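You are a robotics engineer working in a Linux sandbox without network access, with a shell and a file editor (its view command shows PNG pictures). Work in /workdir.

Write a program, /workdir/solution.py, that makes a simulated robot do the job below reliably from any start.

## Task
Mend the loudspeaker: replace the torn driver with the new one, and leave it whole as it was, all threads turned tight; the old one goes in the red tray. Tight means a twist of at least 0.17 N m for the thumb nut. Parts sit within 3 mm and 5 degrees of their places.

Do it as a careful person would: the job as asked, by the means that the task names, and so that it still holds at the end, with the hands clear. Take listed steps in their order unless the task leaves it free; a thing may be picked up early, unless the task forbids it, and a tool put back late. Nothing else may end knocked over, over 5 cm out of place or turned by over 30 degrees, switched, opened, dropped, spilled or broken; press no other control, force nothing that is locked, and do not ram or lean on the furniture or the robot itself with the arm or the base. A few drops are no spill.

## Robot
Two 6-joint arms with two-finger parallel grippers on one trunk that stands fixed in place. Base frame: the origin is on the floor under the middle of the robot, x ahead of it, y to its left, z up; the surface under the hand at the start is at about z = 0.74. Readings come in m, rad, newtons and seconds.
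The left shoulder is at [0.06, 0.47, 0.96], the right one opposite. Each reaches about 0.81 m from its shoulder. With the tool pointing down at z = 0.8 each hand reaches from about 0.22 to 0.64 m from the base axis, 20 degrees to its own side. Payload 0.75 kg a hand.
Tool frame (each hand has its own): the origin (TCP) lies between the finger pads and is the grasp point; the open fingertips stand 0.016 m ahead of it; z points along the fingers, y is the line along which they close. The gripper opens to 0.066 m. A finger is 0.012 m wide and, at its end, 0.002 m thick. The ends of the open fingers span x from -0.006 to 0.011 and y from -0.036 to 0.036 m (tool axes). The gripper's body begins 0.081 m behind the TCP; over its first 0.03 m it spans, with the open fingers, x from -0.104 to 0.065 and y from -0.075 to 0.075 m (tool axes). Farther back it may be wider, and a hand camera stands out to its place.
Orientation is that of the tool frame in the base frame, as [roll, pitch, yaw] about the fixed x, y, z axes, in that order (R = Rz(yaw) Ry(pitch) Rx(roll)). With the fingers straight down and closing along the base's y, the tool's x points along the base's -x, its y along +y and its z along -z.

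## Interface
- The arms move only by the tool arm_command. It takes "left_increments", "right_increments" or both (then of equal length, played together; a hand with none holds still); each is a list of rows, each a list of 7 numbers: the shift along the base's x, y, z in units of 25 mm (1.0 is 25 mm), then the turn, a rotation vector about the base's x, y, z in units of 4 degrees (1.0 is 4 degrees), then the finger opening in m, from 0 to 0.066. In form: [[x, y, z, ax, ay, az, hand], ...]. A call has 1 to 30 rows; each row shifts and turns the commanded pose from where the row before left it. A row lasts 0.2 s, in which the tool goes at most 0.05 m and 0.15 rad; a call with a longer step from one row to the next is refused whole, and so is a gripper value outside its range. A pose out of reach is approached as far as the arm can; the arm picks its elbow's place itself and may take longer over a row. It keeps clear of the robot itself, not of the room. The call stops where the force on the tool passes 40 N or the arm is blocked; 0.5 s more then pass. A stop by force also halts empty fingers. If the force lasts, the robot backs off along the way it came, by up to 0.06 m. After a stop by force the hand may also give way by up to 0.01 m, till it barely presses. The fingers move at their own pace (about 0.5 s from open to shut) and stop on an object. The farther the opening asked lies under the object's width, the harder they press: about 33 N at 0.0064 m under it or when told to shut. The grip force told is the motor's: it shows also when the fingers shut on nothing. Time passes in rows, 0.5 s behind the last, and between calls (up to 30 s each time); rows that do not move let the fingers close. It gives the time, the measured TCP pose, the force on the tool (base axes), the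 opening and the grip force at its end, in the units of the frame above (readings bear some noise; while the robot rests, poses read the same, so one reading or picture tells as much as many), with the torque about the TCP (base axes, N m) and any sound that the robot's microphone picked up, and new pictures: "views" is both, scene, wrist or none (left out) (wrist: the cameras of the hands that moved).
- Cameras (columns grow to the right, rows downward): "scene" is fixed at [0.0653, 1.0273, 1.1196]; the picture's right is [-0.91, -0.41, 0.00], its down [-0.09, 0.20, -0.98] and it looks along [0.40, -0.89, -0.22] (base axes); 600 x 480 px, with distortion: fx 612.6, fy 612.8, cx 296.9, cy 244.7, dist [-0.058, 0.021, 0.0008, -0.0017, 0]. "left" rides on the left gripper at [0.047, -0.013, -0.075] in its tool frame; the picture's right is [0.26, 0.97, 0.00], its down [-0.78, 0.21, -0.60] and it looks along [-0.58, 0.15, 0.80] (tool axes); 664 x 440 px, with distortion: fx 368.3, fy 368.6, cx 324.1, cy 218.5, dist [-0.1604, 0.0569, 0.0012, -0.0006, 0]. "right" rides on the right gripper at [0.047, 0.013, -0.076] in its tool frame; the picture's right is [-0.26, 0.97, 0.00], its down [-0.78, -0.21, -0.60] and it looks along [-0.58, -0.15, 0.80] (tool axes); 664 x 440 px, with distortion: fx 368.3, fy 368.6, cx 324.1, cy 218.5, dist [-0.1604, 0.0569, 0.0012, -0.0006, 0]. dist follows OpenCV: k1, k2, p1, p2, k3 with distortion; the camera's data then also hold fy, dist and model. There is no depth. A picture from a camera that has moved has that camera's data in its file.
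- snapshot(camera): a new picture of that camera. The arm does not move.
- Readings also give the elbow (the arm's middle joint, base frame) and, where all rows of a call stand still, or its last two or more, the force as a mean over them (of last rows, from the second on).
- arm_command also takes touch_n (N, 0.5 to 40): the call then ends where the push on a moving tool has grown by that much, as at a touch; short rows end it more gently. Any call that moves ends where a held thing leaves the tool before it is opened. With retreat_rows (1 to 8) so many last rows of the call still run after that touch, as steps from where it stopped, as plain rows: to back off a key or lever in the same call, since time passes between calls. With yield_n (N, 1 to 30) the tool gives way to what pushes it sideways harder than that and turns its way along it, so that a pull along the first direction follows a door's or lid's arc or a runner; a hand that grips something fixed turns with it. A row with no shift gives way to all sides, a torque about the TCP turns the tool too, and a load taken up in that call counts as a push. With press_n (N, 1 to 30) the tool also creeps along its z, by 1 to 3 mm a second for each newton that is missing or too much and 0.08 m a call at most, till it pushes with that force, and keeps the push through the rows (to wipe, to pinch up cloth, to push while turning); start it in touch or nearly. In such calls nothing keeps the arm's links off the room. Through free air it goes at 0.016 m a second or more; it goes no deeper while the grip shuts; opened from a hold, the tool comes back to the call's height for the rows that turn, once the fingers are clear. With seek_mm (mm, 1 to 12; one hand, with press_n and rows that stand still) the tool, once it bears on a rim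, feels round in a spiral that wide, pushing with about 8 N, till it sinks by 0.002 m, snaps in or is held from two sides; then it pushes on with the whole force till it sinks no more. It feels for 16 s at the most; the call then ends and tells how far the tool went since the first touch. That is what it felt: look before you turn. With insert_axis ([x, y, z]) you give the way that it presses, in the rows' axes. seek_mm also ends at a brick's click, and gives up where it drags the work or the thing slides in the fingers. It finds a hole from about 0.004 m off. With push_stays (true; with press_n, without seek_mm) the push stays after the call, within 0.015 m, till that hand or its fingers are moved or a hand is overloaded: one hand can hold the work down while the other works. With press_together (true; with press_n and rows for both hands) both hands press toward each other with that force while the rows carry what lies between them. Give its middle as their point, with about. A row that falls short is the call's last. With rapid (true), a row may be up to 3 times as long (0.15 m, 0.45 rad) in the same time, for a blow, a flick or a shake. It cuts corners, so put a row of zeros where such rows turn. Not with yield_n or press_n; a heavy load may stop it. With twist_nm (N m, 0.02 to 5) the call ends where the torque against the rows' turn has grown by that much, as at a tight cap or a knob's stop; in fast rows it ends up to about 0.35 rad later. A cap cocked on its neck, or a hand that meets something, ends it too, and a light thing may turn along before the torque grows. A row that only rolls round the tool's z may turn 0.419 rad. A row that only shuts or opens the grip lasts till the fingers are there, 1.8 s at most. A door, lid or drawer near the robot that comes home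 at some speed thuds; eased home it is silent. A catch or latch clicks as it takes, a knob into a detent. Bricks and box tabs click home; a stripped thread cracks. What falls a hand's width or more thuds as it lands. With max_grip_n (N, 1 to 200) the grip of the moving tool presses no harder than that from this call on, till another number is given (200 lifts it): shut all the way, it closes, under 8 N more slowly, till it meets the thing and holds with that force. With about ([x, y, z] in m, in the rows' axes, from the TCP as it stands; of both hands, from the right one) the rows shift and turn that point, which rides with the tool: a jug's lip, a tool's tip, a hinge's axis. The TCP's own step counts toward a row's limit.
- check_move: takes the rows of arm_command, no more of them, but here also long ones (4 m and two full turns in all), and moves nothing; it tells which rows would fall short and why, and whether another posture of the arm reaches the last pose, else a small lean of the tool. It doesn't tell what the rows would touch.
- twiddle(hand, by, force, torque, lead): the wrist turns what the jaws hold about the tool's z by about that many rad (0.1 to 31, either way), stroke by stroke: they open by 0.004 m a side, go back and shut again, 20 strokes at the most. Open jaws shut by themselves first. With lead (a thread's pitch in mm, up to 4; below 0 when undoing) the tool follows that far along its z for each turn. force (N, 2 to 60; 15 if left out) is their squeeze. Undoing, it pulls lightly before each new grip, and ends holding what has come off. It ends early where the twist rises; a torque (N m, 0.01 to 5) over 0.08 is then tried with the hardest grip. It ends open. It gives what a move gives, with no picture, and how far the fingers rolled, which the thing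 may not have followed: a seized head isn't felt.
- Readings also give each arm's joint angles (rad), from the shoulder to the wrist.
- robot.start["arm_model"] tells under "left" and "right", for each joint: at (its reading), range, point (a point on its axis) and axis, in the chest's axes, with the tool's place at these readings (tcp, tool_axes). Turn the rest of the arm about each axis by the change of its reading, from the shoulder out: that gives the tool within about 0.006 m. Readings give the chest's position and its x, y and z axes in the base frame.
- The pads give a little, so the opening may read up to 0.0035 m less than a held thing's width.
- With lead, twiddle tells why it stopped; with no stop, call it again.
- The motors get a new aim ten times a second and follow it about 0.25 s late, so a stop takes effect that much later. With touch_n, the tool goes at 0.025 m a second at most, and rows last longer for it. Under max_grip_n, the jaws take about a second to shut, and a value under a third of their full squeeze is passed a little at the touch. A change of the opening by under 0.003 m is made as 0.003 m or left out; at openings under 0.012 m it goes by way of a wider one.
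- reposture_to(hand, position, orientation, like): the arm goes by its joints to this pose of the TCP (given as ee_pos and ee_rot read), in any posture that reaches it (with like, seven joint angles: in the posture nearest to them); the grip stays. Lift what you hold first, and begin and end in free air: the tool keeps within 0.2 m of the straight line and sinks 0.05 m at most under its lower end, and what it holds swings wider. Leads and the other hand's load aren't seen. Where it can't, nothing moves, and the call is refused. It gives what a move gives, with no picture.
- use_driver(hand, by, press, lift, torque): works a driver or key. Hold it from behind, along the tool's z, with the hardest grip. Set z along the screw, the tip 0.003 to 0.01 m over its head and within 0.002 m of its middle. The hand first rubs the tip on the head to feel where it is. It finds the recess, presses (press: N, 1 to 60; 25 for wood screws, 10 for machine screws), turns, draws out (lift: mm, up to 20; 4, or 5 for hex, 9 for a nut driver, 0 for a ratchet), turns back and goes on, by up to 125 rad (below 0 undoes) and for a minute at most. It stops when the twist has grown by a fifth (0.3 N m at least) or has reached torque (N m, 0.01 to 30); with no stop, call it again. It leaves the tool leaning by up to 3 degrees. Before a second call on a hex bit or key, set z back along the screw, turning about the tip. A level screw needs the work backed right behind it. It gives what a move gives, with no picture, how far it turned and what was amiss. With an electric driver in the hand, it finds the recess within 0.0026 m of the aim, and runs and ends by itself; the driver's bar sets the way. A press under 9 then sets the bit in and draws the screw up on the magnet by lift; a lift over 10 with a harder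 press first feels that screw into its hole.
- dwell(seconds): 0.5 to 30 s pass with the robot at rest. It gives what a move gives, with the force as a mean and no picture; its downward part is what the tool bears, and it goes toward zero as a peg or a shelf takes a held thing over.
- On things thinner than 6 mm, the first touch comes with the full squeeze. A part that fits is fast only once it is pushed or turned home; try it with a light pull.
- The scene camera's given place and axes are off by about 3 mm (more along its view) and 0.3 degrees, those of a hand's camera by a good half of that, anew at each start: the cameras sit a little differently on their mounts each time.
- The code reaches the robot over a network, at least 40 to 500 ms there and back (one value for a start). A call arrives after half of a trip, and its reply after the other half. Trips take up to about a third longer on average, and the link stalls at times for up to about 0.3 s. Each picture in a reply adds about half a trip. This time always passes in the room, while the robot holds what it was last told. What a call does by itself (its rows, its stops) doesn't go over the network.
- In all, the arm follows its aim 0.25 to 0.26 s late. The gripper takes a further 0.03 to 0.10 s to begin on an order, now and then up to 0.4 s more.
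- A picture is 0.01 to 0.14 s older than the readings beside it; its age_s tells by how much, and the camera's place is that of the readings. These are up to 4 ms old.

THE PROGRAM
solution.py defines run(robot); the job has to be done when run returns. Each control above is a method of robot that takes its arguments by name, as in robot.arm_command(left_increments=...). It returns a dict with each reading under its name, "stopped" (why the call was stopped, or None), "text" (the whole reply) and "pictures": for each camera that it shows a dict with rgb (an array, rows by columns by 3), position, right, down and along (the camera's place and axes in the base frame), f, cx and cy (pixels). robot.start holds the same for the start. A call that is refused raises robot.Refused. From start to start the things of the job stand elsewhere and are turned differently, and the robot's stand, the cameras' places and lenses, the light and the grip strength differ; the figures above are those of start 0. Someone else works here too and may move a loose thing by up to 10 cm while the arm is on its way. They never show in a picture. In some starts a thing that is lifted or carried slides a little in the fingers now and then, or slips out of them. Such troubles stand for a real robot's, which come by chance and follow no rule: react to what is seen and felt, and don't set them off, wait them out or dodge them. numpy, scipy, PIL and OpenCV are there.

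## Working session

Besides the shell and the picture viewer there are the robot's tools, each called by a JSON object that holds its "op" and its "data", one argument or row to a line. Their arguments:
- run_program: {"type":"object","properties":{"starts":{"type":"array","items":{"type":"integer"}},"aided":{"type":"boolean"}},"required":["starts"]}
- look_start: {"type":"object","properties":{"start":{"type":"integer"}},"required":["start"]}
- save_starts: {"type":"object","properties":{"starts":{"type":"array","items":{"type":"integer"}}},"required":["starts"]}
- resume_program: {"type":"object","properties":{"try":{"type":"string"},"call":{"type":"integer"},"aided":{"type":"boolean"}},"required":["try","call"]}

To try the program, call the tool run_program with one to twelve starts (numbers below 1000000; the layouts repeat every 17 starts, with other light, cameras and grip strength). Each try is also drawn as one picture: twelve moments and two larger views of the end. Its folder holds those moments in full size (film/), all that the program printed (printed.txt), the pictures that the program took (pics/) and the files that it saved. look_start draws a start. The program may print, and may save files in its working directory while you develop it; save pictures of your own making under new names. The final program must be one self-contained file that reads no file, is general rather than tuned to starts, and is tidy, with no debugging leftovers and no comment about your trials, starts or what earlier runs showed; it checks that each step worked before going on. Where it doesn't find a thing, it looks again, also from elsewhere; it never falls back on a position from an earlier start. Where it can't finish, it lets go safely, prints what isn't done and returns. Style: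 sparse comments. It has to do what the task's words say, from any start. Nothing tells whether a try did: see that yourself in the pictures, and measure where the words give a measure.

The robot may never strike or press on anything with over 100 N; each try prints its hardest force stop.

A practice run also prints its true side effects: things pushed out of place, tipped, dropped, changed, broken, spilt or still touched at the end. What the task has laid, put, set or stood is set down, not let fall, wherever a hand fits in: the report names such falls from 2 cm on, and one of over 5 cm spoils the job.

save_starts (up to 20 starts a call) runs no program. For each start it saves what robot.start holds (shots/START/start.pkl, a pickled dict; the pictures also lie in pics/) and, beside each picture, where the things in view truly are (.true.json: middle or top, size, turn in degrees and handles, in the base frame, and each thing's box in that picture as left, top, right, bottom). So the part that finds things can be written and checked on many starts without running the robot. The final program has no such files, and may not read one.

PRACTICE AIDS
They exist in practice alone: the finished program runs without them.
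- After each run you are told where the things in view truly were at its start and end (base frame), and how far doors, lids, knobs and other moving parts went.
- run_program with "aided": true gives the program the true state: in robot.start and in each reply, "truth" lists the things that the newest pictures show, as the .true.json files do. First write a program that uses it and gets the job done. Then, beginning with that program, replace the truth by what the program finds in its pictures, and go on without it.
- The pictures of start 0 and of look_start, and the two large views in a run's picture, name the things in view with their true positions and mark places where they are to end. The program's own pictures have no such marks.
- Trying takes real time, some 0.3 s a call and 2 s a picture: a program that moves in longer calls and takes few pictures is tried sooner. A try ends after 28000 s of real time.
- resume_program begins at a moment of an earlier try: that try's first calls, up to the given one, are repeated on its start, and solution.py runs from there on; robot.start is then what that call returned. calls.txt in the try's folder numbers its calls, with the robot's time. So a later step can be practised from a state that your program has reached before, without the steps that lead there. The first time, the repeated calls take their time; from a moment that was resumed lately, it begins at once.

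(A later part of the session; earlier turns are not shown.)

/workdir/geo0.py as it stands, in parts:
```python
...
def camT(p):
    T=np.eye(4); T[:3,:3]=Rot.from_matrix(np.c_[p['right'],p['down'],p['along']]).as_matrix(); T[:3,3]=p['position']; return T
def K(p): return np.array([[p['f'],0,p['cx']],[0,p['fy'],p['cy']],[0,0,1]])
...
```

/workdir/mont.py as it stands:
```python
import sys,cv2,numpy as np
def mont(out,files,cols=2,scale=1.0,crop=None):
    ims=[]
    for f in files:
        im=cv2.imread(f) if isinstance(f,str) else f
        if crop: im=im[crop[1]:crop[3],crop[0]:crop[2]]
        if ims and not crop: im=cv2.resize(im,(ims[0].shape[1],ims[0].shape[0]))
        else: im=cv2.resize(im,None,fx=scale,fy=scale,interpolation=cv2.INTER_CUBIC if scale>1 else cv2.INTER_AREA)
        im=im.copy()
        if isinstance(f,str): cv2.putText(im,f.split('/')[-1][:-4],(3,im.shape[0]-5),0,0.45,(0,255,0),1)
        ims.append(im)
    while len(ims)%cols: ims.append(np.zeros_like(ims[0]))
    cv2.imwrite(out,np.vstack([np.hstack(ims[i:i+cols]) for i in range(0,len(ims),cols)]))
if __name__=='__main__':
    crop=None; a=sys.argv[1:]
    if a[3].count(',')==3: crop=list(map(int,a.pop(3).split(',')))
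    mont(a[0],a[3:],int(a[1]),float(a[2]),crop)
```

```bash
cd /workdir; mkdir -p src; cat > src/a_geom.py <<'E'
import cv2
import numpy as np
from scipy.spatial.transform import Rotation

MM = 0.001
DEG = np.pi / 180
X, Y, Z = np.eye(3)


# ---------------------------------------------------------------- rigid poses

def turn(vector):
    return cv2.Rodrigues(np.asarray(vector, float))[0]


def turn_of(matrix):
    return Rotation.from_matrix(matrix[:3, :3]).as_rotvec()


def pose(place=(0, 0, 0), axes=None):
    result = np.eye(4)
    result[:3, 3] = place
    if axes is not None:
        result[:3, :3] = axes
    return result


def inv(p):
    return pose(-p[:3, :3].T @ p[:3, 3], p[:3, :3].T)


def nudge(six):
    return pose(six[3:], turn(six[:3]))


def six_of(p):
    return np.r_[turn_of(p), p[:3, 3]]


def apply(p, points):
    return points @ p[:3, :3].T + p[:3, 3]


def shifted(p, by):
    return pose(p[:3, 3] + by, p[:3, :3])


def yaw_of(p):
    return np.arctan2(p[1, 0] - p[0, 1], p[0, 0] + p[1, 1])


def tilt_of(p):
    return np.arccos(np.clip(p[2, 2], -1, 1))


def level(place, yaw=0.0):
    return pose(place, turn(Z * yaw))


def wrap(angle, period=2 * np.pi):
    return (angle + period / 2) % period - period / 2


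def unit(v):
    return v / np.maximum(np.linalg.norm(v, axis=-1, keepdims=True), 1e-12)


def cross_matrix(v):
    return np.array([[0, -v[2], v[1]], [v[2], 0, -v[0]], [-v[1], v[0], 0]])


def adjoint(p):
    axes = p[:3, :3]
    return np.block([[axes, np.zeros((3, 3))], [cross_matrix(p[:3, 3]) @ axes, axes]])


def spread(tilt, yaw, side, height):
    """Covariance of a pose in its own frame, from degrees and millimetres."""
    return np.diag(np.r_[np.array([tilt, tilt, yaw]) * DEG, np.array([side, side, height]) * MM] ** 2)
E
cat > src/b_shapes.py <<'E'


# ---------------------------------------------------------------- the parts' shapes (given in mm)

def scatter(count):
    return (np.arange(count) * 0.6180339887 + 0.31) % 1


class Shape:
    """Upright boxes and cylinders that hide things, and the edges that show in a picture."""

    STEP = 0.4

    def __init__(self, size):
        self.size = size * MM
        self.solids, self.walls, self.curves = [], [], []

    def curve(self, points, tangents, weight):
        self.curves.append(np.c_[points * MM, tangents, scatter(len(points)), np.full(len(points), weight)])

    def line(self, a, b, weight=1.0):
        a, b = np.array(a, float), np.array(b, float)
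        length = np.linalg.norm(b - a)
        at = np.arange(0.5, length - 0.5, self.STEP)[:, None]
        self.curve(a + at * (b - a) / length, np.tile((b - a) / length, (len(at), 1)), weight)

    def circle(self, x, y, z, radius, weight=1.0):
        a = np.linspace(0, 2 * np.pi, int(2 * np.pi * radius / self.STEP), endpoint=False)
        c, s = np.cos(a), np.sin(a)
        self.curve(np.c_[x + radius * c, y + radius * s, z + 0 * a], np.c_[-s, c, 0 * a], weight)

    def rectangle(self, x0, x1, y0, y1, z, weight=1.0):
        corners = [(x0, y0, z), (x1, y0, z), (x1, y1, z), (x0, y1, z)]
        for i in range(4):
            self.line(corners[i - 1], corners[i], weight)

    def box(self, x0, x1, y0, y1, z0, z1, hole=None, weight=1.0):
        self.solids.append((np.array([x0, x1, y0, y1]) * MM, z0 * MM, z1 * MM, hole and np.array(hole) * MM))
        if weight:
            self.rectangle(x0, x1, y0, y1, z0, weight)
            self.rectangle(x0, x1, y0, y1, z1, weight)
            for x, y in (x0, y0), (x1, y0), (x1, y1), (x0, y1):
                self.line((x, y, z0), (x, y, z1), weight)
            if hole:
                self.circle(*hole[:2], z0, hole[2], weight)
                self.circle(*hole[:2], z1, hole[2], weight)

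    def tube(self, x, y, inner, outer, z0, z1, weight=1.0, ends=(True, True)):
        hole = np.array([x, y, inner]) * MM if inner else None
        self.solids.append((np.array([x, y, outer]) * MM, z0 * MM, z1 * MM, hole))
        if weight:
            self.walls.append((x * MM, y * MM, outer * MM, np.arange(z0 + 0.5, z1 - 0.5, self.STEP) * MM, weight))
            for z, shown in zip((z0, z1), ends):
                for radius in inner, outer:
                    if radius and shown:
                        self.circle(x, y, z, radius, weight)

    def merge(self):
        """Drops the edges that lie where two solids join."""
        edges = np.vstack(self.curves)
        x, y, z = edges[:, :3].T
        gap = 0.05 * MM
        for base, z0, z1, hole in self.solids:
            inside = (z > z0 - gap) & (z < z1 + gap)
            if len(base) == 3:
                inside &= np.hypot(x - base[0], y - base[1]) < base[2] - gap
            else:
                inside &= (x > base[0] + gap) & (x < base[1] - gap) & (y > base[2] + gap) & (y < base[3] - gap)
            if hole is not None:
                inside &= np.hypot(x - hole[0], y - hole[1]) > hole[2] + gap
            edges[inside, 7] = 0
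        self.curves = [edges[edges[:, 7] > 0]]

    def edges(self, eye):
        """Rows of point, tangent, rank and weight, with the outlines of the cylinders as seen from eye."""
        if len(self.curves) > 1:
            self.curves = [np.vstack(self.curves)]
        rows = list(self.curves)
        for x, y, radius, heights, weight in self.walls:
            away = np.hypot(eye[0] - x, eye[1] - y)
            if away > 1.2 * radius:
                for side in -1, 1:
                    a = np.arctan2(eye[1] - y, eye[0] - x) + side * np.arccos(radius / away)
                    row = np.tile([x + radius * np.cos(a), y + radius * np.sin(a), 0, 0, 0, 1, 0, weight],
                                  (len(heights), 1))
                    row[:, 2], row[:, 6] = heights, scatter(len(heights))
                    rows.append(row)
        return np.vstack(rows)

    def hides(self, eye, points):
        ray = points - eye
        ray[np.abs(ray) < 1e-9] = 1e-9
        length = np.linalg.norm(ray, axis=1)
        flat = ray[:, 0] ** 2 + ray[:, 1] ** 2

        def slab(axis, low, high):
            a, b = (low - eye[axis]) / ray[:, axis], (high - eye[axis]) / ray[:, axis]
            return np.minimum(a, b), np.maximum(a, b)

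        def disc(x, y, radius):
            middle = ((x - eye[0]) * ray[:, 0] + (y - eye[1]) * ray[:, 1]) / flat
            half = np.sqrt(np.maximum(middle ** 2 - ((x - eye[0]) ** 2 + (y - eye[1]) ** 2 - radius ** 2) / flat, 0))
            return middle - half, middle + half

        def both(a, b):
            return np.maximum(a[0], b[0]), np.minimum(a[1], b[1])

        hidden = np.zeros(len(points), bool)
        for base, z0, z1, hole in self.solids:
            span = disc(*base) if len(base) == 3 else both(slab(0, *base[:2]), slab(1, *base[2:]))
            span = both(both(span, slab(2, z0, z1)), (0, 1))
            through = span[1] - span[0]
            if hole is not None:
                free = both(span, disc(*hole))
                through -= np.maximum(free[1] - free[0], 0)
            hidden |= through * length > 0.1 * MM
        return hidden


STUD_Y, STUD_TOP = 67, 43
CABINET_HEIGHT = 110
DRIVER_FOOT = 48


def cabinet_shape():
    """Origin in the middle of the baffle, the studs along y, the label toward -x."""
    s = Shape(130)
    s.box(-85, 85, -85, 85, -CABINET_HEIGHT, 0, hole=(0, 0, 47), weight=0)
    s.rectangle(-85, 85, -85, 85, 0)
    s.rectangle(-85, 85, -85, 85, -8, 0.5)
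    s.rectangle(-85, 85, -85, 85, -CABINET_HEIGHT, 0.3)
    s.rectangle(-79.5, -68.2, -25.6, 25.6, 0.1)
    for a in -1, 1:
        s.tube(0, a * STUD_Y, 0, 3, 0, STUD_TOP)
        for b in -1, 1:
            s.line((85 * a, 85 * b, 0), (85 * a, 85 * b, -CABINET_HEIGHT), 0.5)
            s.circle(78 * a, 78 * b, 0.2, 2.2)
    return s


def driver_shape():
    """Origin in the middle of the flange's underside, the ears along y."""
    s = Shape(80)
    s.tube(0, 0, 0, 56, 0, 4)
    s.box(-10, 10, 50, 77, 0, 4, hole=(0, STUD_Y, 4))
    s.box(-10, 10, -77, -50, 0, 4, hole=(0, -STUD_Y, 4))
    s.merge()
    s.circle(0, 0, 4, 39)
    s.tube(0, 0, 0, 9, 0, 15, ends=(False, False))
    return s


def guard_shape():
    """Origin in the middle of the ring's underside, the ears along y."""
    s = Shape(80)
    s.tube(0, 0, 50, 56, 0, 5)
    s.box(-10, 10, 53, 77, 0, 5, hole=(0, STUD_Y, 4))
    s.box(-10, 10, -77, -53, 0, 5, hole=(0, -STUD_Y, 4))
    s.box(-6, 6, -14, 14, 5, 18)
    s.merge()
    return s


def sleeve_shape():
    s = Shape(25)
    s.tube(0, 0, 4, 7.5, 0, 22)
    return s


def nut_shape():
    s = Shape(20)
    s.tube(0, 0, 3, 12.3, 0, 14)
    return s
E
cat > src/c_vision.py <<'E'


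# ---------------------------------------------------------------- pictures and fitting shapes to them

class Picture:
    """A camera's picture, with its lens and the edges in it."""

    def __init__(self, data):
        self.rgb = np.ascontiguousarray(data["rgb"])
        self.height, self.width = self.rgb.shape[:2]
        self.focal = np.array([data["f"], data.get("fy", data["f"])])
        self.centre = np.array([data["cx"], data["cy"]])
        self.dist = np.array(data.get("dist", np.zeros(5)), float)
        axes = Rotation.from_matrix(np.c_[data["right"], data["down"], data["along"]]).as_matrix()
        self.told = pose(data["position"], axes)
        self.log = np.log(cv2.GaussianBlur(self.rgb.astype(np.float32), (0, 0), 0.6) + 25)
        self.covered = np.zeros((self.height, self.width), np.uint8)
        self.maps = {}

    def project(self, points):
        x, y = (points[:, :2] / np.maximum(points[:, 2:], 1e-3)).T.clip(-1.6, 1.6)
        k1, k2, p1, p2, k3 = self.dist
        r2 = x * x + y * y
        radial = 1 + r2 * (k1 + r2 * (k2 + r2 * k3))
        bent = np.c_[x * radial + 2 * p1 * x * y + p2 * (r2 + 2 * x * x),
                     y * radial + p1 * (r2 + 2 * y * y) + 2 * p2 * x * y]
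        return bent * self.focal + self.centre

    def slopes(self, points):
        """How the pixels move with the points: an array of n by 2 by 3."""
        pixels = self.project(points)
        return np.stack([self.project(points + 1e-5 * axis) - pixels for axis in np.eye(3)], 2) / 1e-5

    def rays(self, pixels):
        pixels = np.array(pixels, float).reshape(-1, 2)
        points = np.c_[(pixels - self.centre) / self.focal, np.ones(len(pixels))]
        for _ in range(12):
            points[:, :2] += (pixels - self.project(points)) / self.focal
        return points

    def shows(self, pixels, margin=4):
        u, v = pixels.T
        inside = (u > margin) & (u < self.width - 1 - margin) & (v > margin) & (v < self.height - 1 - margin)
        inside[inside] = self.covered[v[inside].astype(int), u[inside].astype(int)] == 0
        return inside

    def sample(self, image, pixels):
        grid = pixels.astype(np.float32).reshape(len(pixels), -1, 2)
        found = cv2.remap(image, grid[..., 0], grid[..., 1], cv2.INTER_LINEAR, borderMode=cv2.BORDER_REPLICATE)
        return found.reshape(pixels.shape[:-1] + image.shape[2:])

    def edge_map(self, blur):
        """For eight directions, how near each pixel is to an edge across that direction."""
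        if blur not in self.maps:
            smooth = cv2.GaussianBlur(self.log, (0, 0), 1.0)
            gx, gy = (cv2.Sobel(smooth, cv2.CV_32F, i, 1 - i, scale=1 / 8) for i in (1, 0))
            xx, yy, xy = (gx * gx).mean(2), (gy * gy).mean(2), (gx * gy).mean(2)
            angle = np.arctan2(2 * xy, xx - yy) / 2
            size = np.sqrt(np.hypot(xx - yy, 2 * xy))
            size = np.maximum(size - 1.5 * np.median(size), 0)
            size = size / (size + 0.04) * (self.covered == 0)
            layers = []
            for k in range(8):
                layer = (size * np.exp(-(wrap(angle - k * np.pi / 8, np.pi) / 0.3) ** 2)).astype(np.float32)
                layer = cv2.dilate(layer, np.ones((2 * int(blur / 2) + 1,) * 2, np.uint8))
                layers.append(cv2.GaussianBlur(layer, (0, 0), blur / 2))
            self.maps[blur] = np.array(layers)
        return self.maps[blur]

    def crossings(self, pixels, normals, reach):
        """Offsets along the normals at which edges cross, and their strengths from 0 to 1."""
        at = np.arange(-reach - 1.0, reach + 1.01, 0.5)
        across = normals[:, ::-1] * [1, -1]
        line = pixels[:, None] + at[None, :, None] * normals[:, None]
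        profile = sum(self.sample(self.log, line + k * across[:, None]) for k in (-1.2, 0, 1.2)) / 3
        slope = np.sqrt(((profile[:, 2:] - profile[:, :-2]) ** 2).mean(2))
        before, here, after = slope[:, :-2], slope[:, 1:-1], slope[:, 2:]
        peak = (here > before) & (here >= after)
        offsets = at[2:-2] + 0.25 * (before - after) / np.minimum(before - 2 * here + after, -1e-9) * peak
        clear = np.maximum(here - 0.012, 0) * peak
        return offsets, clear / (clear + 0.04)


class Outline:
    """The visible edge points of a shape in a picture, and the picture's edges near them."""

    def __init__(self, picture, shape, in_camera, others, spacing=3.0):
        self.picture = picture
        eye = inv(in_camera)[:3, 3]
        rows = shape.edges(eye)
        points = apply(in_camera, rows[:, :3])
        pixels = picture.project(points)
        ahead = picture.project(points + rows[:, 3:6] @ in_camera[:3, :3].T * shape.STEP * MM)
        keep = rows[:, 6] * spacing < np.linalg.norm(ahead - pixels, axis=1)
        keep &= (points[:, 2] > 0.03) & picture.shows(pixels)
        for other, where in [(shape, in_camera)] + others:
            local = inv(where)
            keep[keep] = ~other.hides(local[:3, 3], apply(local, points[keep]))
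        self.points, self.weights, self.pixels = rows[keep, :3], rows[keep, 7], pixels[keep]
        self.normals = unit(ahead - pixels)[keep, ::-1] * [1, -1]
        self.offsets = self.strengths = None

    def slopes(self, in_camera):
        """How the pixels move with a nudge of the shape in its own frame."""
        moves = self.picture.slopes(apply(in_camera, self.points)) @ in_camera[:3, :3]
        return np.concatenate([np.cross(self.points[:, None], moves), moves], 2)

    def search(self, reach):
        self.offsets, self.strengths = self.picture.crossings(self.pixels, self.normals, reach)

    def misses(self, in_camera, width):
        """For each point the way to its best edge, and how well that edge agrees, from 0 to 1."""
        moved = ((self.picture.project(apply(in_camera, self.points)) - self.pixels) * self.normals).sum(1)
        miss = self.offsets - moved[:, None]
        agree = self.strengths * np.exp(-0.5 * (miss / width) ** 2)
        best = np.arange(len(miss)), agree.argmax(1)
        return miss[best], agree[best]


class Fit:
    """Poses of cameras and things, fitted together to the edges in pictures and to what was known before."""

    EDGE_SIGMA = 1.5

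    def __init__(self):
        self.poses, self.shapes, self.links, self.views = {}, {}, [], []
        self.covariance = None
        self.support = {}

    def add(self, name, where, covariance=None, shape=None, on=None):
        self.poses[name] = where if on is None else self.poses[on] @ where
        if shape is not None:
            self.shapes[name] = shape
        if covariance is not None:
            self.link(on, name, where, covariance)

    def link(self, on, name, where, covariance):
        self.links.append((on, name, inv(where), np.linalg.inv(covariance)))

    def view(self, picture, camera, names):
        self.views.append((picture, camera, list(names)))

    def between(self, a, b):
        return inv(self.poses[a]) @ self.poses[b]

    def columns(self, name):
        at = 6 * list(self.poses).index(name)
        return slice(at, at + 6)

    def relative_slopes(self, a, b):
        slopes = np.zeros((6, 6 * len(self.poses)))
        slopes[:, self.columns(b)] = np.eye(6)
        if a is not None:
            slopes[:, self.columns(a)] = -adjoint(self.between(b, a))
        return slopes

    def doubt(self, a, b):
        slopes = self.relative_slopes(a, b)
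        return slopes @ self.covariance @ slopes.T

    def outlines(self, spacing=3.0):
        found = []
        for picture, camera, names in self.views:
            placed = {name: (shape, self.between(camera, name)) for name, shape in self.shapes.items()}
            for name in names:
                outline = Outline(picture, *placed[name], [v for k, v in placed.items() if k != name], spacing)
                if len(outline.points) > 2:
                    found.append((camera, name, outline))
        return found

    def priors(self):
        size = 6 * len(self.poses)
        matrix, vector, cost = np.eye(size) * 1e-3, np.zeros(size), 0.0
        for on, name, back, information in self.links:
            miss = six_of(back @ (self.poses[name] if on is None else self.between(on, name)))
            slopes = self.relative_slopes(on, name)
            matrix += slopes.T @ information @ slopes
            vector -= slopes.T @ information @ miss
            cost += miss @ information @ miss
        return matrix, vector, cost

    def step(self, change):
        self.poses = {name: p @ nudge(change[self.columns(name)]) for name, p in self.poses.items()}

    def refine(self, widths=(3.0, 1.5, 1.0)):
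        """Returns the total agreement of the edges, less the strain on the links."""
        outlines = []
        for width in widths:
            outlines = self.outlines()
            for _, _, outline in outlines:
                outline.search(np.ceil(2.5 * width + 1))
            for _ in range(4):
                matrix, vector, _ = self.priors()
                for camera, name, outline in outlines:
                    in_camera = self.between(camera, name)
                    miss, agree = outline.misses(in_camera, width)
                    weights = agree * outline.weights / (self.EDGE_SIGMA * max(width, 1)) ** 2
                    own = np.einsum("ni,nij->nj", outline.normals, outline.slopes(in_camera))
                    slopes = self.relative_slopes(camera, name)
                    matrix += slopes.T @ (own.T * weights) @ own @ slopes
                    vector += slopes.T @ (own.T @ (weights * miss))
                self.covariance = np.linalg.inv(matrix)
                self.step(self.covariance @ vector)
        self.support = {name: np.zeros(2) for name in self.shapes}
        for camera, name, outline in outlines:
            agree = outline.misses(self.between(camera, name), widths[-1])[1]
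            self.support[name] += [agree @ outline.weights, outline.weights.sum()]
        return sum(s[0] for s in self.support.values()) - self.priors()[2]

    def share(self, name):
        found, sought = self.support[name]
        return found / max(sought, 1e-9)

    def guesses(self, count, rng):
        """Tries many poses that the links allow against blurred edge maps; returns the most promising."""
        matrix, vector, _ = self.priors()
        root = np.linalg.cholesky(np.linalg.inv(matrix))
        self.step(np.linalg.solve(matrix, vector))
        outlines = self.outlines(spacing=8.0)
        if not outlines:
            return [np.zeros(len(root))]
        moves = [o.slopes(self.between(c, n)) @ self.relative_slopes(c, n) @ root for c, n, o in outlines]
        stacked = np.concatenate(moves).reshape(-1, len(root))
        power, ways = np.linalg.eigh(stacked.T @ stacked / len(stacked) * 2)
        ways, reach = ways[:, power > 0.3], np.sqrt(power[power > 0.3])
        if not len(reach):
            return [np.zeros(len(root))]
        moves = [(m @ ways).astype(np.float32) for m in moves]

        def scores(tries, blur):
            total = -0.25 * (tries ** 2).sum(1)
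            for (_, _, outline), move in zip(outlines, moves):
                picture = outline.picture
                layer = np.round(np.arctan2(*outline.normals.T[::-1]) * 8 / np.pi).astype(int) % 8
                at = (outline.pixels[:, :, None] + 0.5).astype(np.float32) + move @ tries.T.astype(np.float32)
                u = at[:, 0].clip(0, picture.width - 1).astype(int)
                v = at[:, 1].clip(0, picture.height - 1).astype(int)
                total += outline.weights @ picture.edge_map(blur)[layer[:, None], v, u]
            return total

        def distinct(tries, values, most, apart):
            chosen = []
            for t in tries[np.argsort(-values)[:400]]:
                if len(chosen) < most and all(np.linalg.norm((t - c) * reach) > apart for c in chosen):
                    chosen.append(t)
            return np.array(chosen)

        tries = np.vstack([np.zeros(len(reach)), rng.normal(size=(2500, len(reach))) * 1.2])
        seeds = distinct(tries, scores(tries, 8), 10, 7)
        for blur, stride in (8, 4), (8, 2.5), (4, 2), (4, 1.3), (2, 1), (2, 0.6):
            tries = seeds[:, None] + rng.normal(size=(len(seeds), 90, len(reach))) * np.minimum(stride / reach, 0.6)
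            tries[:, 0] = seeds
            values = scores(tries.reshape(-1, len(reach)), blur).reshape(len(seeds), -1)
            seeds = tries[np.arange(len(seeds)), values.argmax(1)]
        return [root @ ways @ t for t in distinct(seeds, values.max(1), count, 2.5)]

    def solve(self, count=3):
        results = []
        changes = self.guesses(count, np.random.default_rng(0))
        start = self.poses
        for change in changes:
            self.poses = start
            self.step(change)
            results.append((self.refine(), self.poses, self.covariance, self.support))
        score, self.poses, self.covariance, self.support = max(results, key=lambda r: r[0])
        return score
E
cat > build.py <<'E'
import glob
def build():
    return ''.join(open(f).read() for f in sorted(glob.glob('/workdir/src/*.py')))
if __name__=='__main__':
    open('/workdir/lib.py','w').write(build())
E
python3 build.py
cat > viz.py <<'E'
from lib import *
import pickle
from mont import mont
np.set_printoptions(suppress=True,linewidth=200,precision=3)
def overlay(fit,k=0,scale=2,gamma=0.6,crop=None):
    pic,cam,_=fit.views[k]
    im=(255*(pic.rgb[:,:,::-1]/255.)**gamma).astype(np.uint8); 
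    cs,_=cv2.findContours(pic.covered,cv2.RETR_LIST,cv2.CHAIN_APPROX_NONE); im=im.copy(); cv2.drawContours(im,cs,-1,(255,100,0),1)
    im=cv2.resize(im,None,fx=scale,fy=scale,interpolation=cv2.INTER_CUBIC)
    for c,n,o in fit.outlines():
        if o.picture is not pic: continue
        o.search(3); m,a=o.misses(fit.between(c,n),1.0)
        for (u,v),g in zip(o.pixels,a):
            cv2.circle(im,(int(((u+.5)*scale-.5)*16),int(((v+.5)*scale-.5)*16)),12 if scale<3 else 18,(0,255,0) if g>0.25 else (0,0,255),-1,cv2.LINE_AA,4)
    if crop: im=im[int(crop[1]*scale):int(crop[3]*scale),int(crop[0]*scale):int(crop[2]*scale)]
    return im
def tool(r,h): return pose(r[h+'_ee_pos'],Rotation.from_euler('xyz',r[h+'_ee_rot']).as_matrix())
def f6(T): v=six_of(T); return '[%5.2f %5.2f %5.2f | %6.2f %6.2f %6.2f]'%(*(v[:3]/DEG),*(v[3:]/MM))
E
cat > t1.py <<'E'
from viz import *
import time
log=pickle.load(open('runs/004_start0/log.pkl','rb'))
S=dict(cab=cabinet_shape(),drv=driver_shape(),grd=guard_shape(),sl=sleeve_shape(),nut=nut_shape())
ims=[]
for i in (4,9,22,27):
    r=log[i]; h=list(r['pictures'])[0]; pic=Picture(r['pictures'][h])
    t=time.time()
    f=Fit(); f.add('cab',pose([.41,0,.85]),spread(.001,.001,.001,.001),S['cab']); f.add('cam',pic.told,spread(2.5,2.5,5,5))
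    tight=spread(.01,.01,.01,.01)
    f.add('drv',pose(),tight,S['drv'],'cab'); f.add('grd',pose([0,0,.026]),tight,S['grd'],'cab')
    for s in(-1,1):
        f.add(f's{s}',pose([0,s*.067,.004]),tight,S['sl'],'cab'); f.add(f'n{s}',pose([0,s*.067,.031]),tight,S['nut'],'cab')
    f.view(pic,'cam',f.shapes); print(f.solve(),f6(inv(pic.told)@f.poses['cam']),time.time()-t,{k:round(f.share(k),2) for k in f.shapes})
    ims.append(overlay(f,scale=1.5))
mont('v/a.png',ims,2)
E
python3 t1.py
```

```text
773.3467510544766 [ 0.07  1.44 -0.32 |  -1.98   3.74  -0.68] 0.40752720832824707 {'cab': np.float64(0.65), 'drv': np.float64(0.46), 'grd': np.float64(0.67), 's-1': np.float64(0.43), 'n-1': np.float64(0.69), 's1': np.float64(0.47), 'n1': np.float64(0.61)}
800.7776852173023 [ 0.69  1.49 -0.71 |  -2.18   2.74  -2.45] 0.3223099708557129 {'cab': np.float64(0.67), 'drv': np.float64(0.41), 'grd': np.float64(0.69), 's-1': np.float64(0.53), 'n-1': np.float64(0.72), 's1': np.float64(0.0), 'n1': np.float64(0.82)}
809.7976000648259 [-0.31  0.46 -2.21 |   2.26  -0.60  -1.63] 0.2607583999633789 {'cab': np.float64(0.4), 'drv': np.float64(0.41), 'grd': np.float64(0.65), 's-1': np.float64(0.0), 'n-1': np.float64(0.66), 's1': np.float64(0.5), 'n1': np.float64(0.67)}
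745.454735717812 [-0.49 -0.15 -1.84 |   2.55   0.04  -1.48] 0.2926921844482422 {'cab': np.float64(0.53), 'drv': np.float64(0.46), 'grd': np.float64(0.62), 's-1': np.float64(0.0), 'n-1': np.float64(0.0), 's1': np.float64(0.47), 'n1': np.float64(0.71)}
```

View /workdir/v/a.png

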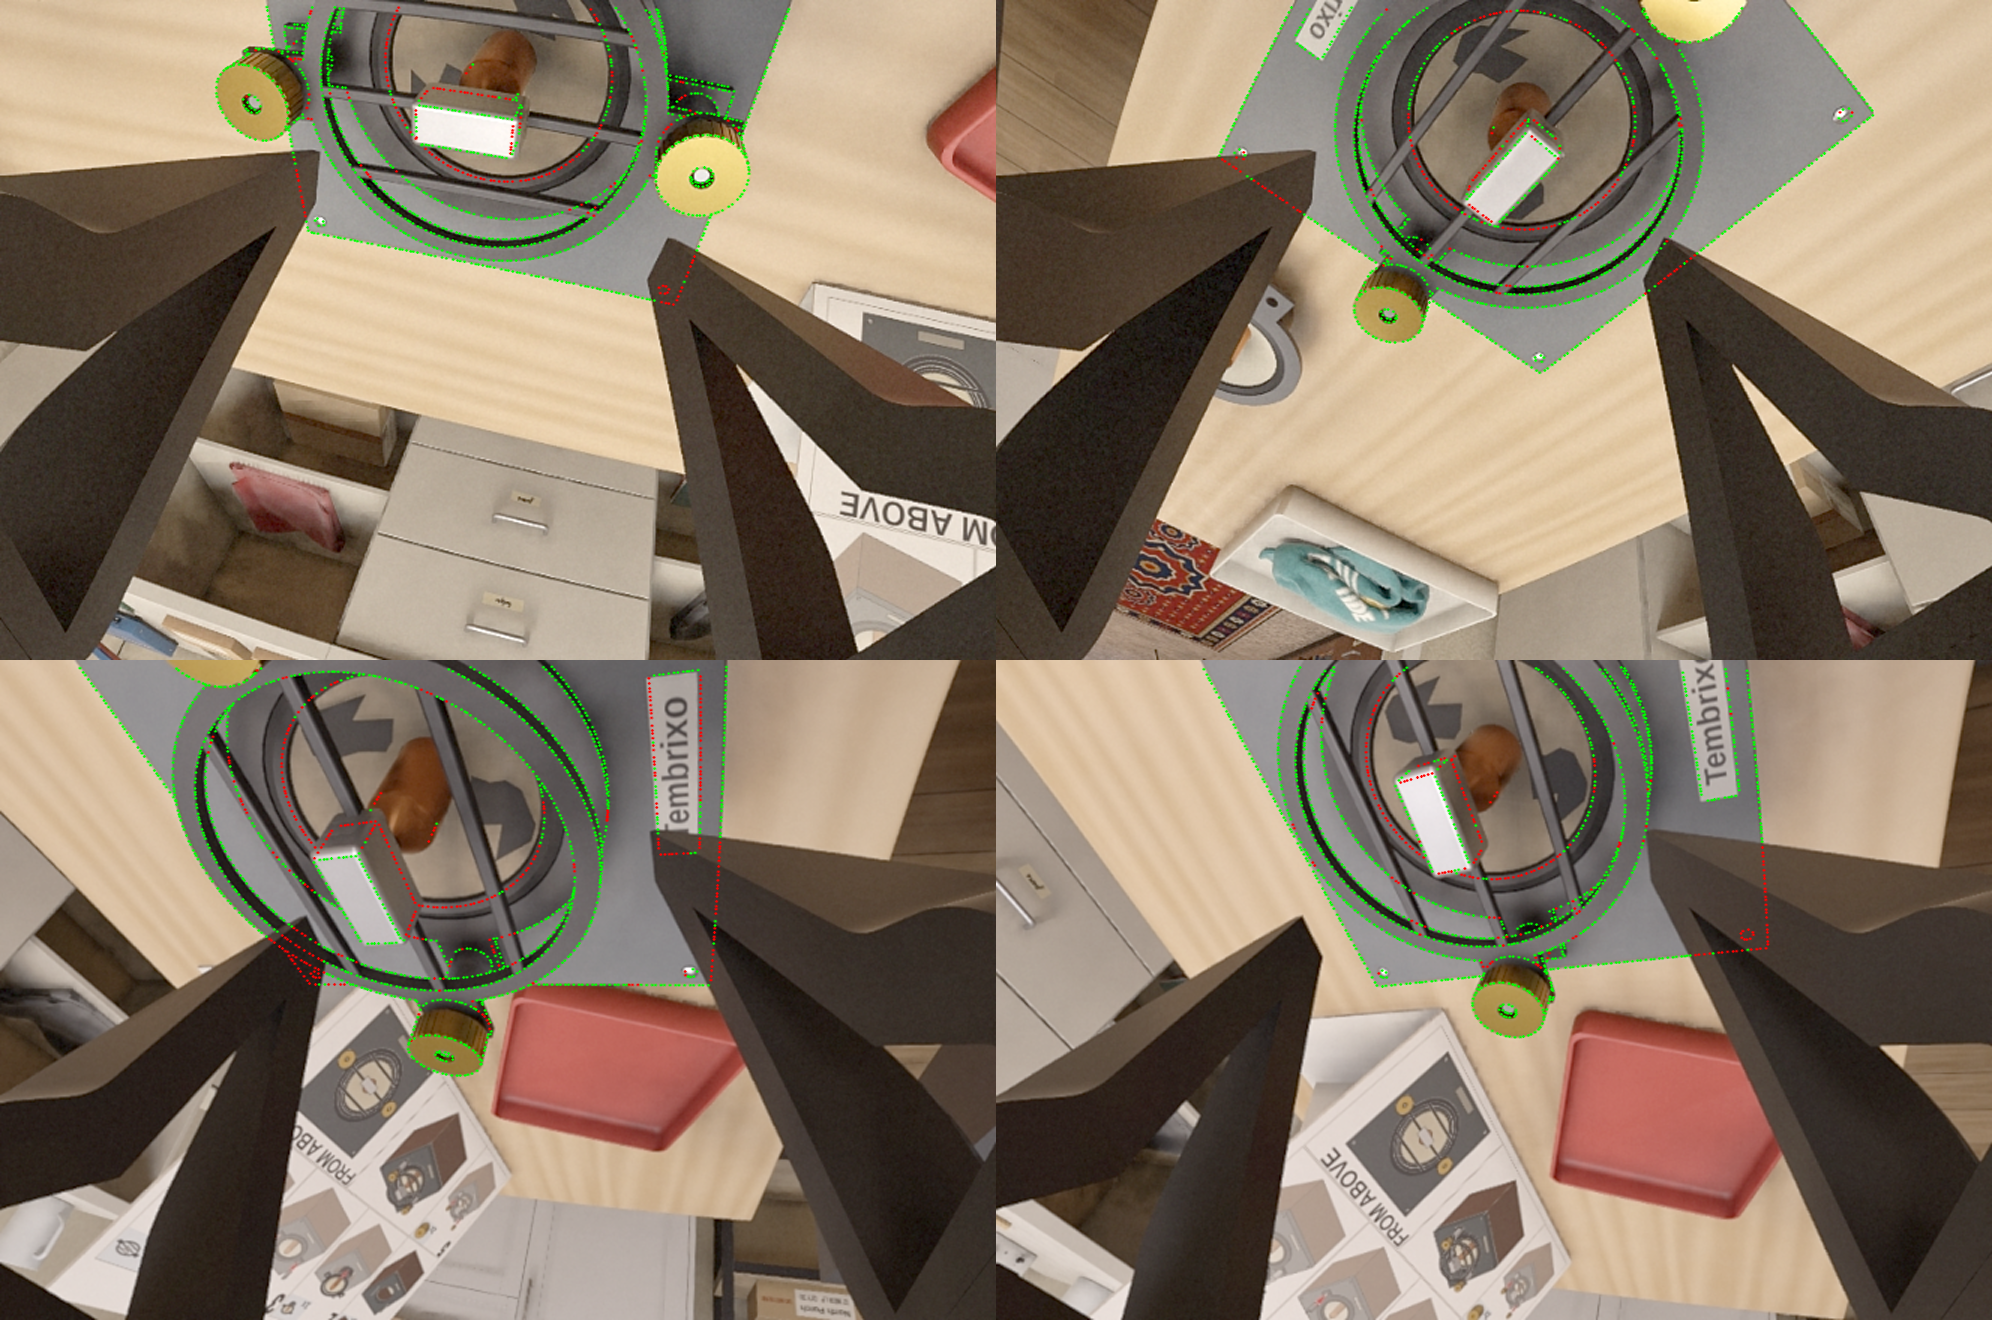

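```bash
cd /workdir; cat >> viz.py <<'E'
def heat(views,curve,A,B,occl=True):
    """views: (pic, part_in_camera, occluders); curve(a,b)->(points,tangents) in mm"""
    H=np.zeros((len(B),len(A))); N=H.copy()
    pts=[[curve(a,b) for a in A] for b in B]
    P=np.array([[c[0] for c in row] for row in pts])*MM; Tn=np.array([[c[1] for c in row] for row in pts])
    sh=P.shape[:3]; P=P.reshape(-1,3); Tn=Tn.reshape(-1,3)
    for pic,T,oc in views:
        Pc=apply(T,P); px=pic.project(Pc); n=unit(pic.project(Pc+Tn@T[:3,:3].T*1e-4)-px)[:,::-1]*[1,-1]
        ok=pic.shows(px)
        for s,w in oc:
            l=inv(w); ok[ok]=~s.hides(l[:3,3],apply(l,Pc[ok]))
        def smp(q): 
            q=q.reshape(sh[0]*sh[1],sh[2],2); return pic.sample(pic.log,q)
        g=np.sqrt(((smp(px+.5*n)-smp(px-.5*n))**2).mean(2)).reshape(-1); g=g/(g+.15)
        H+=(g*ok).reshape(sh).sum(2); N+=ok.reshape(sh).sum(2)
    return H/(N+0.02*N.max()+1e-9)
def peaks(H,A,B,n=10):
    from scipy.ndimage import maximum_filter,gaussian_filter
    H=gaussian_filter(H,0.7); m=(H==maximum_filter(H,5)); idx=sorted(zip(-H[m],*np.nonzero(m)))[:n]
    return ' '.join('(%.1f,%.1f:%.2f)'%(A[j],B[i],-v) for v,i,j in sorted(idx,key=lambda t:t[2]))
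def ring(r,z,x=0,y=0,n=40):
    a=np.linspace(0,2*np.pi,n,endpoint=False)+.03; return np.c_[x+r*np.cos(a),y+r*np.sin(a),z+0*a],np.c_[-np.sin(a),np.cos(a),0*a]
def seg(a,b,n=10):
    a=np.array(a,float);b=np.array(b,float); return np.linspace(a,b,n),np.tile(unit(b-a),(n,1))
E
cat > t2.py <<'E'
from viz import *
log=pickle.load(open('runs/004_start0/log.pkl','rb'))
S=dict(cab=cabinet_shape(),drv=driver_shape(),grd=guard_shape(),sl=sleeve_shape(),nut=nut_shape())
out=[]
for i in range(3,36):
    r=log[i]
    if not r['pictures']: continue
    h=list(r['pictures'])[0]; pic=Picture(r['pictures'][h])
    g=cv2.blur(pic.rgb.astype(np.float32).sum(2),(9,9))<95; g=cv2.morphologyEx(g.astype(np.uint8),cv2.MORPH_OPEN,np.ones((15,15))); pic.covered=cv2.dilate(g,np.ones((15,15)))
    f=Fit(); f.add('cab',pose([.41,0,.85]),spread(.001,.001,.001,.001),S['cab']); f.add('cam',pic.told,spread(2.5,2.5,5,5))
    tight=spread(.01,.01,.01,.01)
    f.add('drv',pose(),tight,S['drv'],'cab'); f.add('grd',pose([0,0,.026]),tight,S['grd'],'cab')
    for s in(-1,1):
        f.add(f's{s}',pose([0,s*.067,.004]),tight,S['sl'],'cab'); f.add(f'n{s}',pose([0,s*.067,.031]),tight,S['nut'],'cab')
    f.view(pic,'cam',['cab','grd','n1','n-1']); sc=f.solve(); f.refine((1,.7))
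    out.append((i,h,pic,f.poses['cam'],f.between('cam','cab'),f.covariance))
    pic.maps={}
pickle.dump(out,open('v/views4.pkl','wb'))
V=[(p,T,[]) for _,_,p,_,T,_ in out]
ar=lambda a,b,s=.25:np.arange(a,b,s)
def go(name,c,A,B,n=8): print(name,peaks(heat(V,c,A,B),A,B,n))
go('driver r,z',ring,ar(30,60),ar(-12,10),10)
go('guard r,z',ring,ar(46,60),ar(22,35),5)
go('plug r,z',ring,ar(1,14),ar(-25,24),8)
go('bars x,z',lambda x,z:seg((x,-40,z),(x,40,z),30),ar(-35,35),ar(23,35),12)
go('handle x,z',lambda x,z:seg((x,-11,z),(x,11,z)),ar(-9,9),ar(28,48),6)
go('handle y,z',lambda y,z:seg((-4,y,z),(4,y,z)),ar(-18,18),ar(28,48),6)
go('baffle x,z',lambda x,z:seg((x,-80,z),(x,80,z),30),ar(82,88,.1),ar(-3,3,.1),2)
go('label x,z',lambda x,z:seg((x,-22,z),(x,22,z),30),ar(-88,-65,.1),ar(-2,2,.1),4)
go('label y,z',lambda y,z:seg((-78,y,z),(-70,y,z)),np.r_[ar(-28,-23,.1),ar(23,28,.1)],ar(-2,2,.1),2)
for y in(-67,67):
    go('nut',lambda r,z:ring(r,z,0,y),ar(1,15,.1),ar(28,48),6)
    go('ear y,z',lambda v,z:seg((-9,v*np.sign(y),z),(9,v*np.sign(y),z)),ar(72,82),np.r_[ar(-2,7),ar(24,33)],4)
    go('ear x,z',lambda x,z:seg((x,58*np.sign(y),z),(x,76*np.sign(y),z)),ar(-14,14),np.r_[ar(-2,7),ar(24,33)],8)
go('screw',lambda r,z:ring(r,z,78,78,16),ar(.5,5,.1),ar(-2,3,.1),2)
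go('screwxy',lambda x,y:ring(2,0.5,x,y,16),ar(76,80,.1),ar(76,80,.1),1)
E
python3 t2.py
```

```text
driver r,z (37.8,1.0:0.57) (38.0,3.5:0.48) (39.2,9.0:0.32) (41.2,5.2:0.35) (43.0,-8.2:0.32) (45.0,4.2:0.52) (49.5,-6.0:0.29) (50.8,-8.5:0.29) (56.0,4.2:0.37) (59.8,9.8:0.21)
guard r,z (46.0,22.0:0.18) (47.8,23.2:0.16) (49.8,27.0:0.52) (50.0,31.0:0.58) (56.0,31.0:0.44)
plug r,z (1.0,13.8:0.26) (1.0,9.2:0.23) (2.2,-8.2:0.24) (10.2,10.8:0.29) (10.5,-18.0:0.32) (10.5,-7.2:0.25) (10.5,-11.0:0.24) (10.5,0.0:0.23)
bars x,z (-30.0,27.5:0.56) (-29.2,29.5:0.63) (-26.8,31.0:0.48) (-25.0,23.2:0.36) (-3.5,34.8:0.37) (-2.0,27.2:0.43) (-1.5,30.2:0.45) (26.0,27.5:0.67) (26.8,29.8:0.72) (29.2,31.0:0.44) (29.5,24.2:0.57) (32.8,24.2:0.37)
handle x,z (-6.8,28.0:0.45) (-5.8,43.0:0.64) (5.5,44.2:0.63) (7.8,46.5:0.31) (8.8,45.5:0.31) (8.8,47.8:0.30)
handle y,z (-18.0,39.0:0.33) (-16.8,32.8:0.26) (-16.5,31.2:0.26) (-16.2,29.8:0.26) (-15.8,42.8:0.61) (15.0,43.2:0.59)
baffle x,z (82.8,-3.0:0.12) (85.1,-0.3:0.53)
label x,z (-85.0,0.3:0.60) (-78.7,0.8:0.62) (-71.4,0.1:0.45) (-67.5,0.7:0.63)
label y,z (-25.4,0.1:0.62) (25.5,0.0:0.61)
nut (2.1,44.0:0.68) (3.1,45.2:0.68) (6.9,28.0:0.23) (12.0,32.2:0.31) (12.4,35.0:0.34) (12.5,44.8:0.55)
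ear y,z (75.0,6.5:0.25) (77.5,3.2:0.29) (77.5,30.0:0.25) (81.8,5.8:0.25)
ear x,z (-11.5,32.5:0.43) (-11.0,27.0:0.60) (-11.0,1.0:0.45) (-10.8,0.0:0.45) (-10.5,30.2:0.42) (-10.2,3.0:0.42) (-9.5,-2.0:0.39) (-6.2,4.8:0.28)
nut (1.0,46.8:0.50) (1.6,47.0:0.51) (2.1,43.8:0.67) (3.1,45.2:0.67) (12.5,35.2:0.34) (12.6,44.5:0.53)
ear y,z (73.8,4.8:0.27) (77.2,3.8:0.34) (80.2,6.5:0.29) (80.8,-2.0:0.27)
ear x,z (-11.0,27.2:0.61) (-11.0,1.0:0.41) (-10.5,3.2:0.35) (-9.5,-1.8:0.32) (-9.2,31.5:0.34) (-8.2,30.2:0.33) (-7.0,27.5:0.31) (-4.5,25.0:0.26)
screw (0.5,0.5:0.54) (1.7,-1.2:0.58)
screwxy (76.6,76.9:0.64)
```

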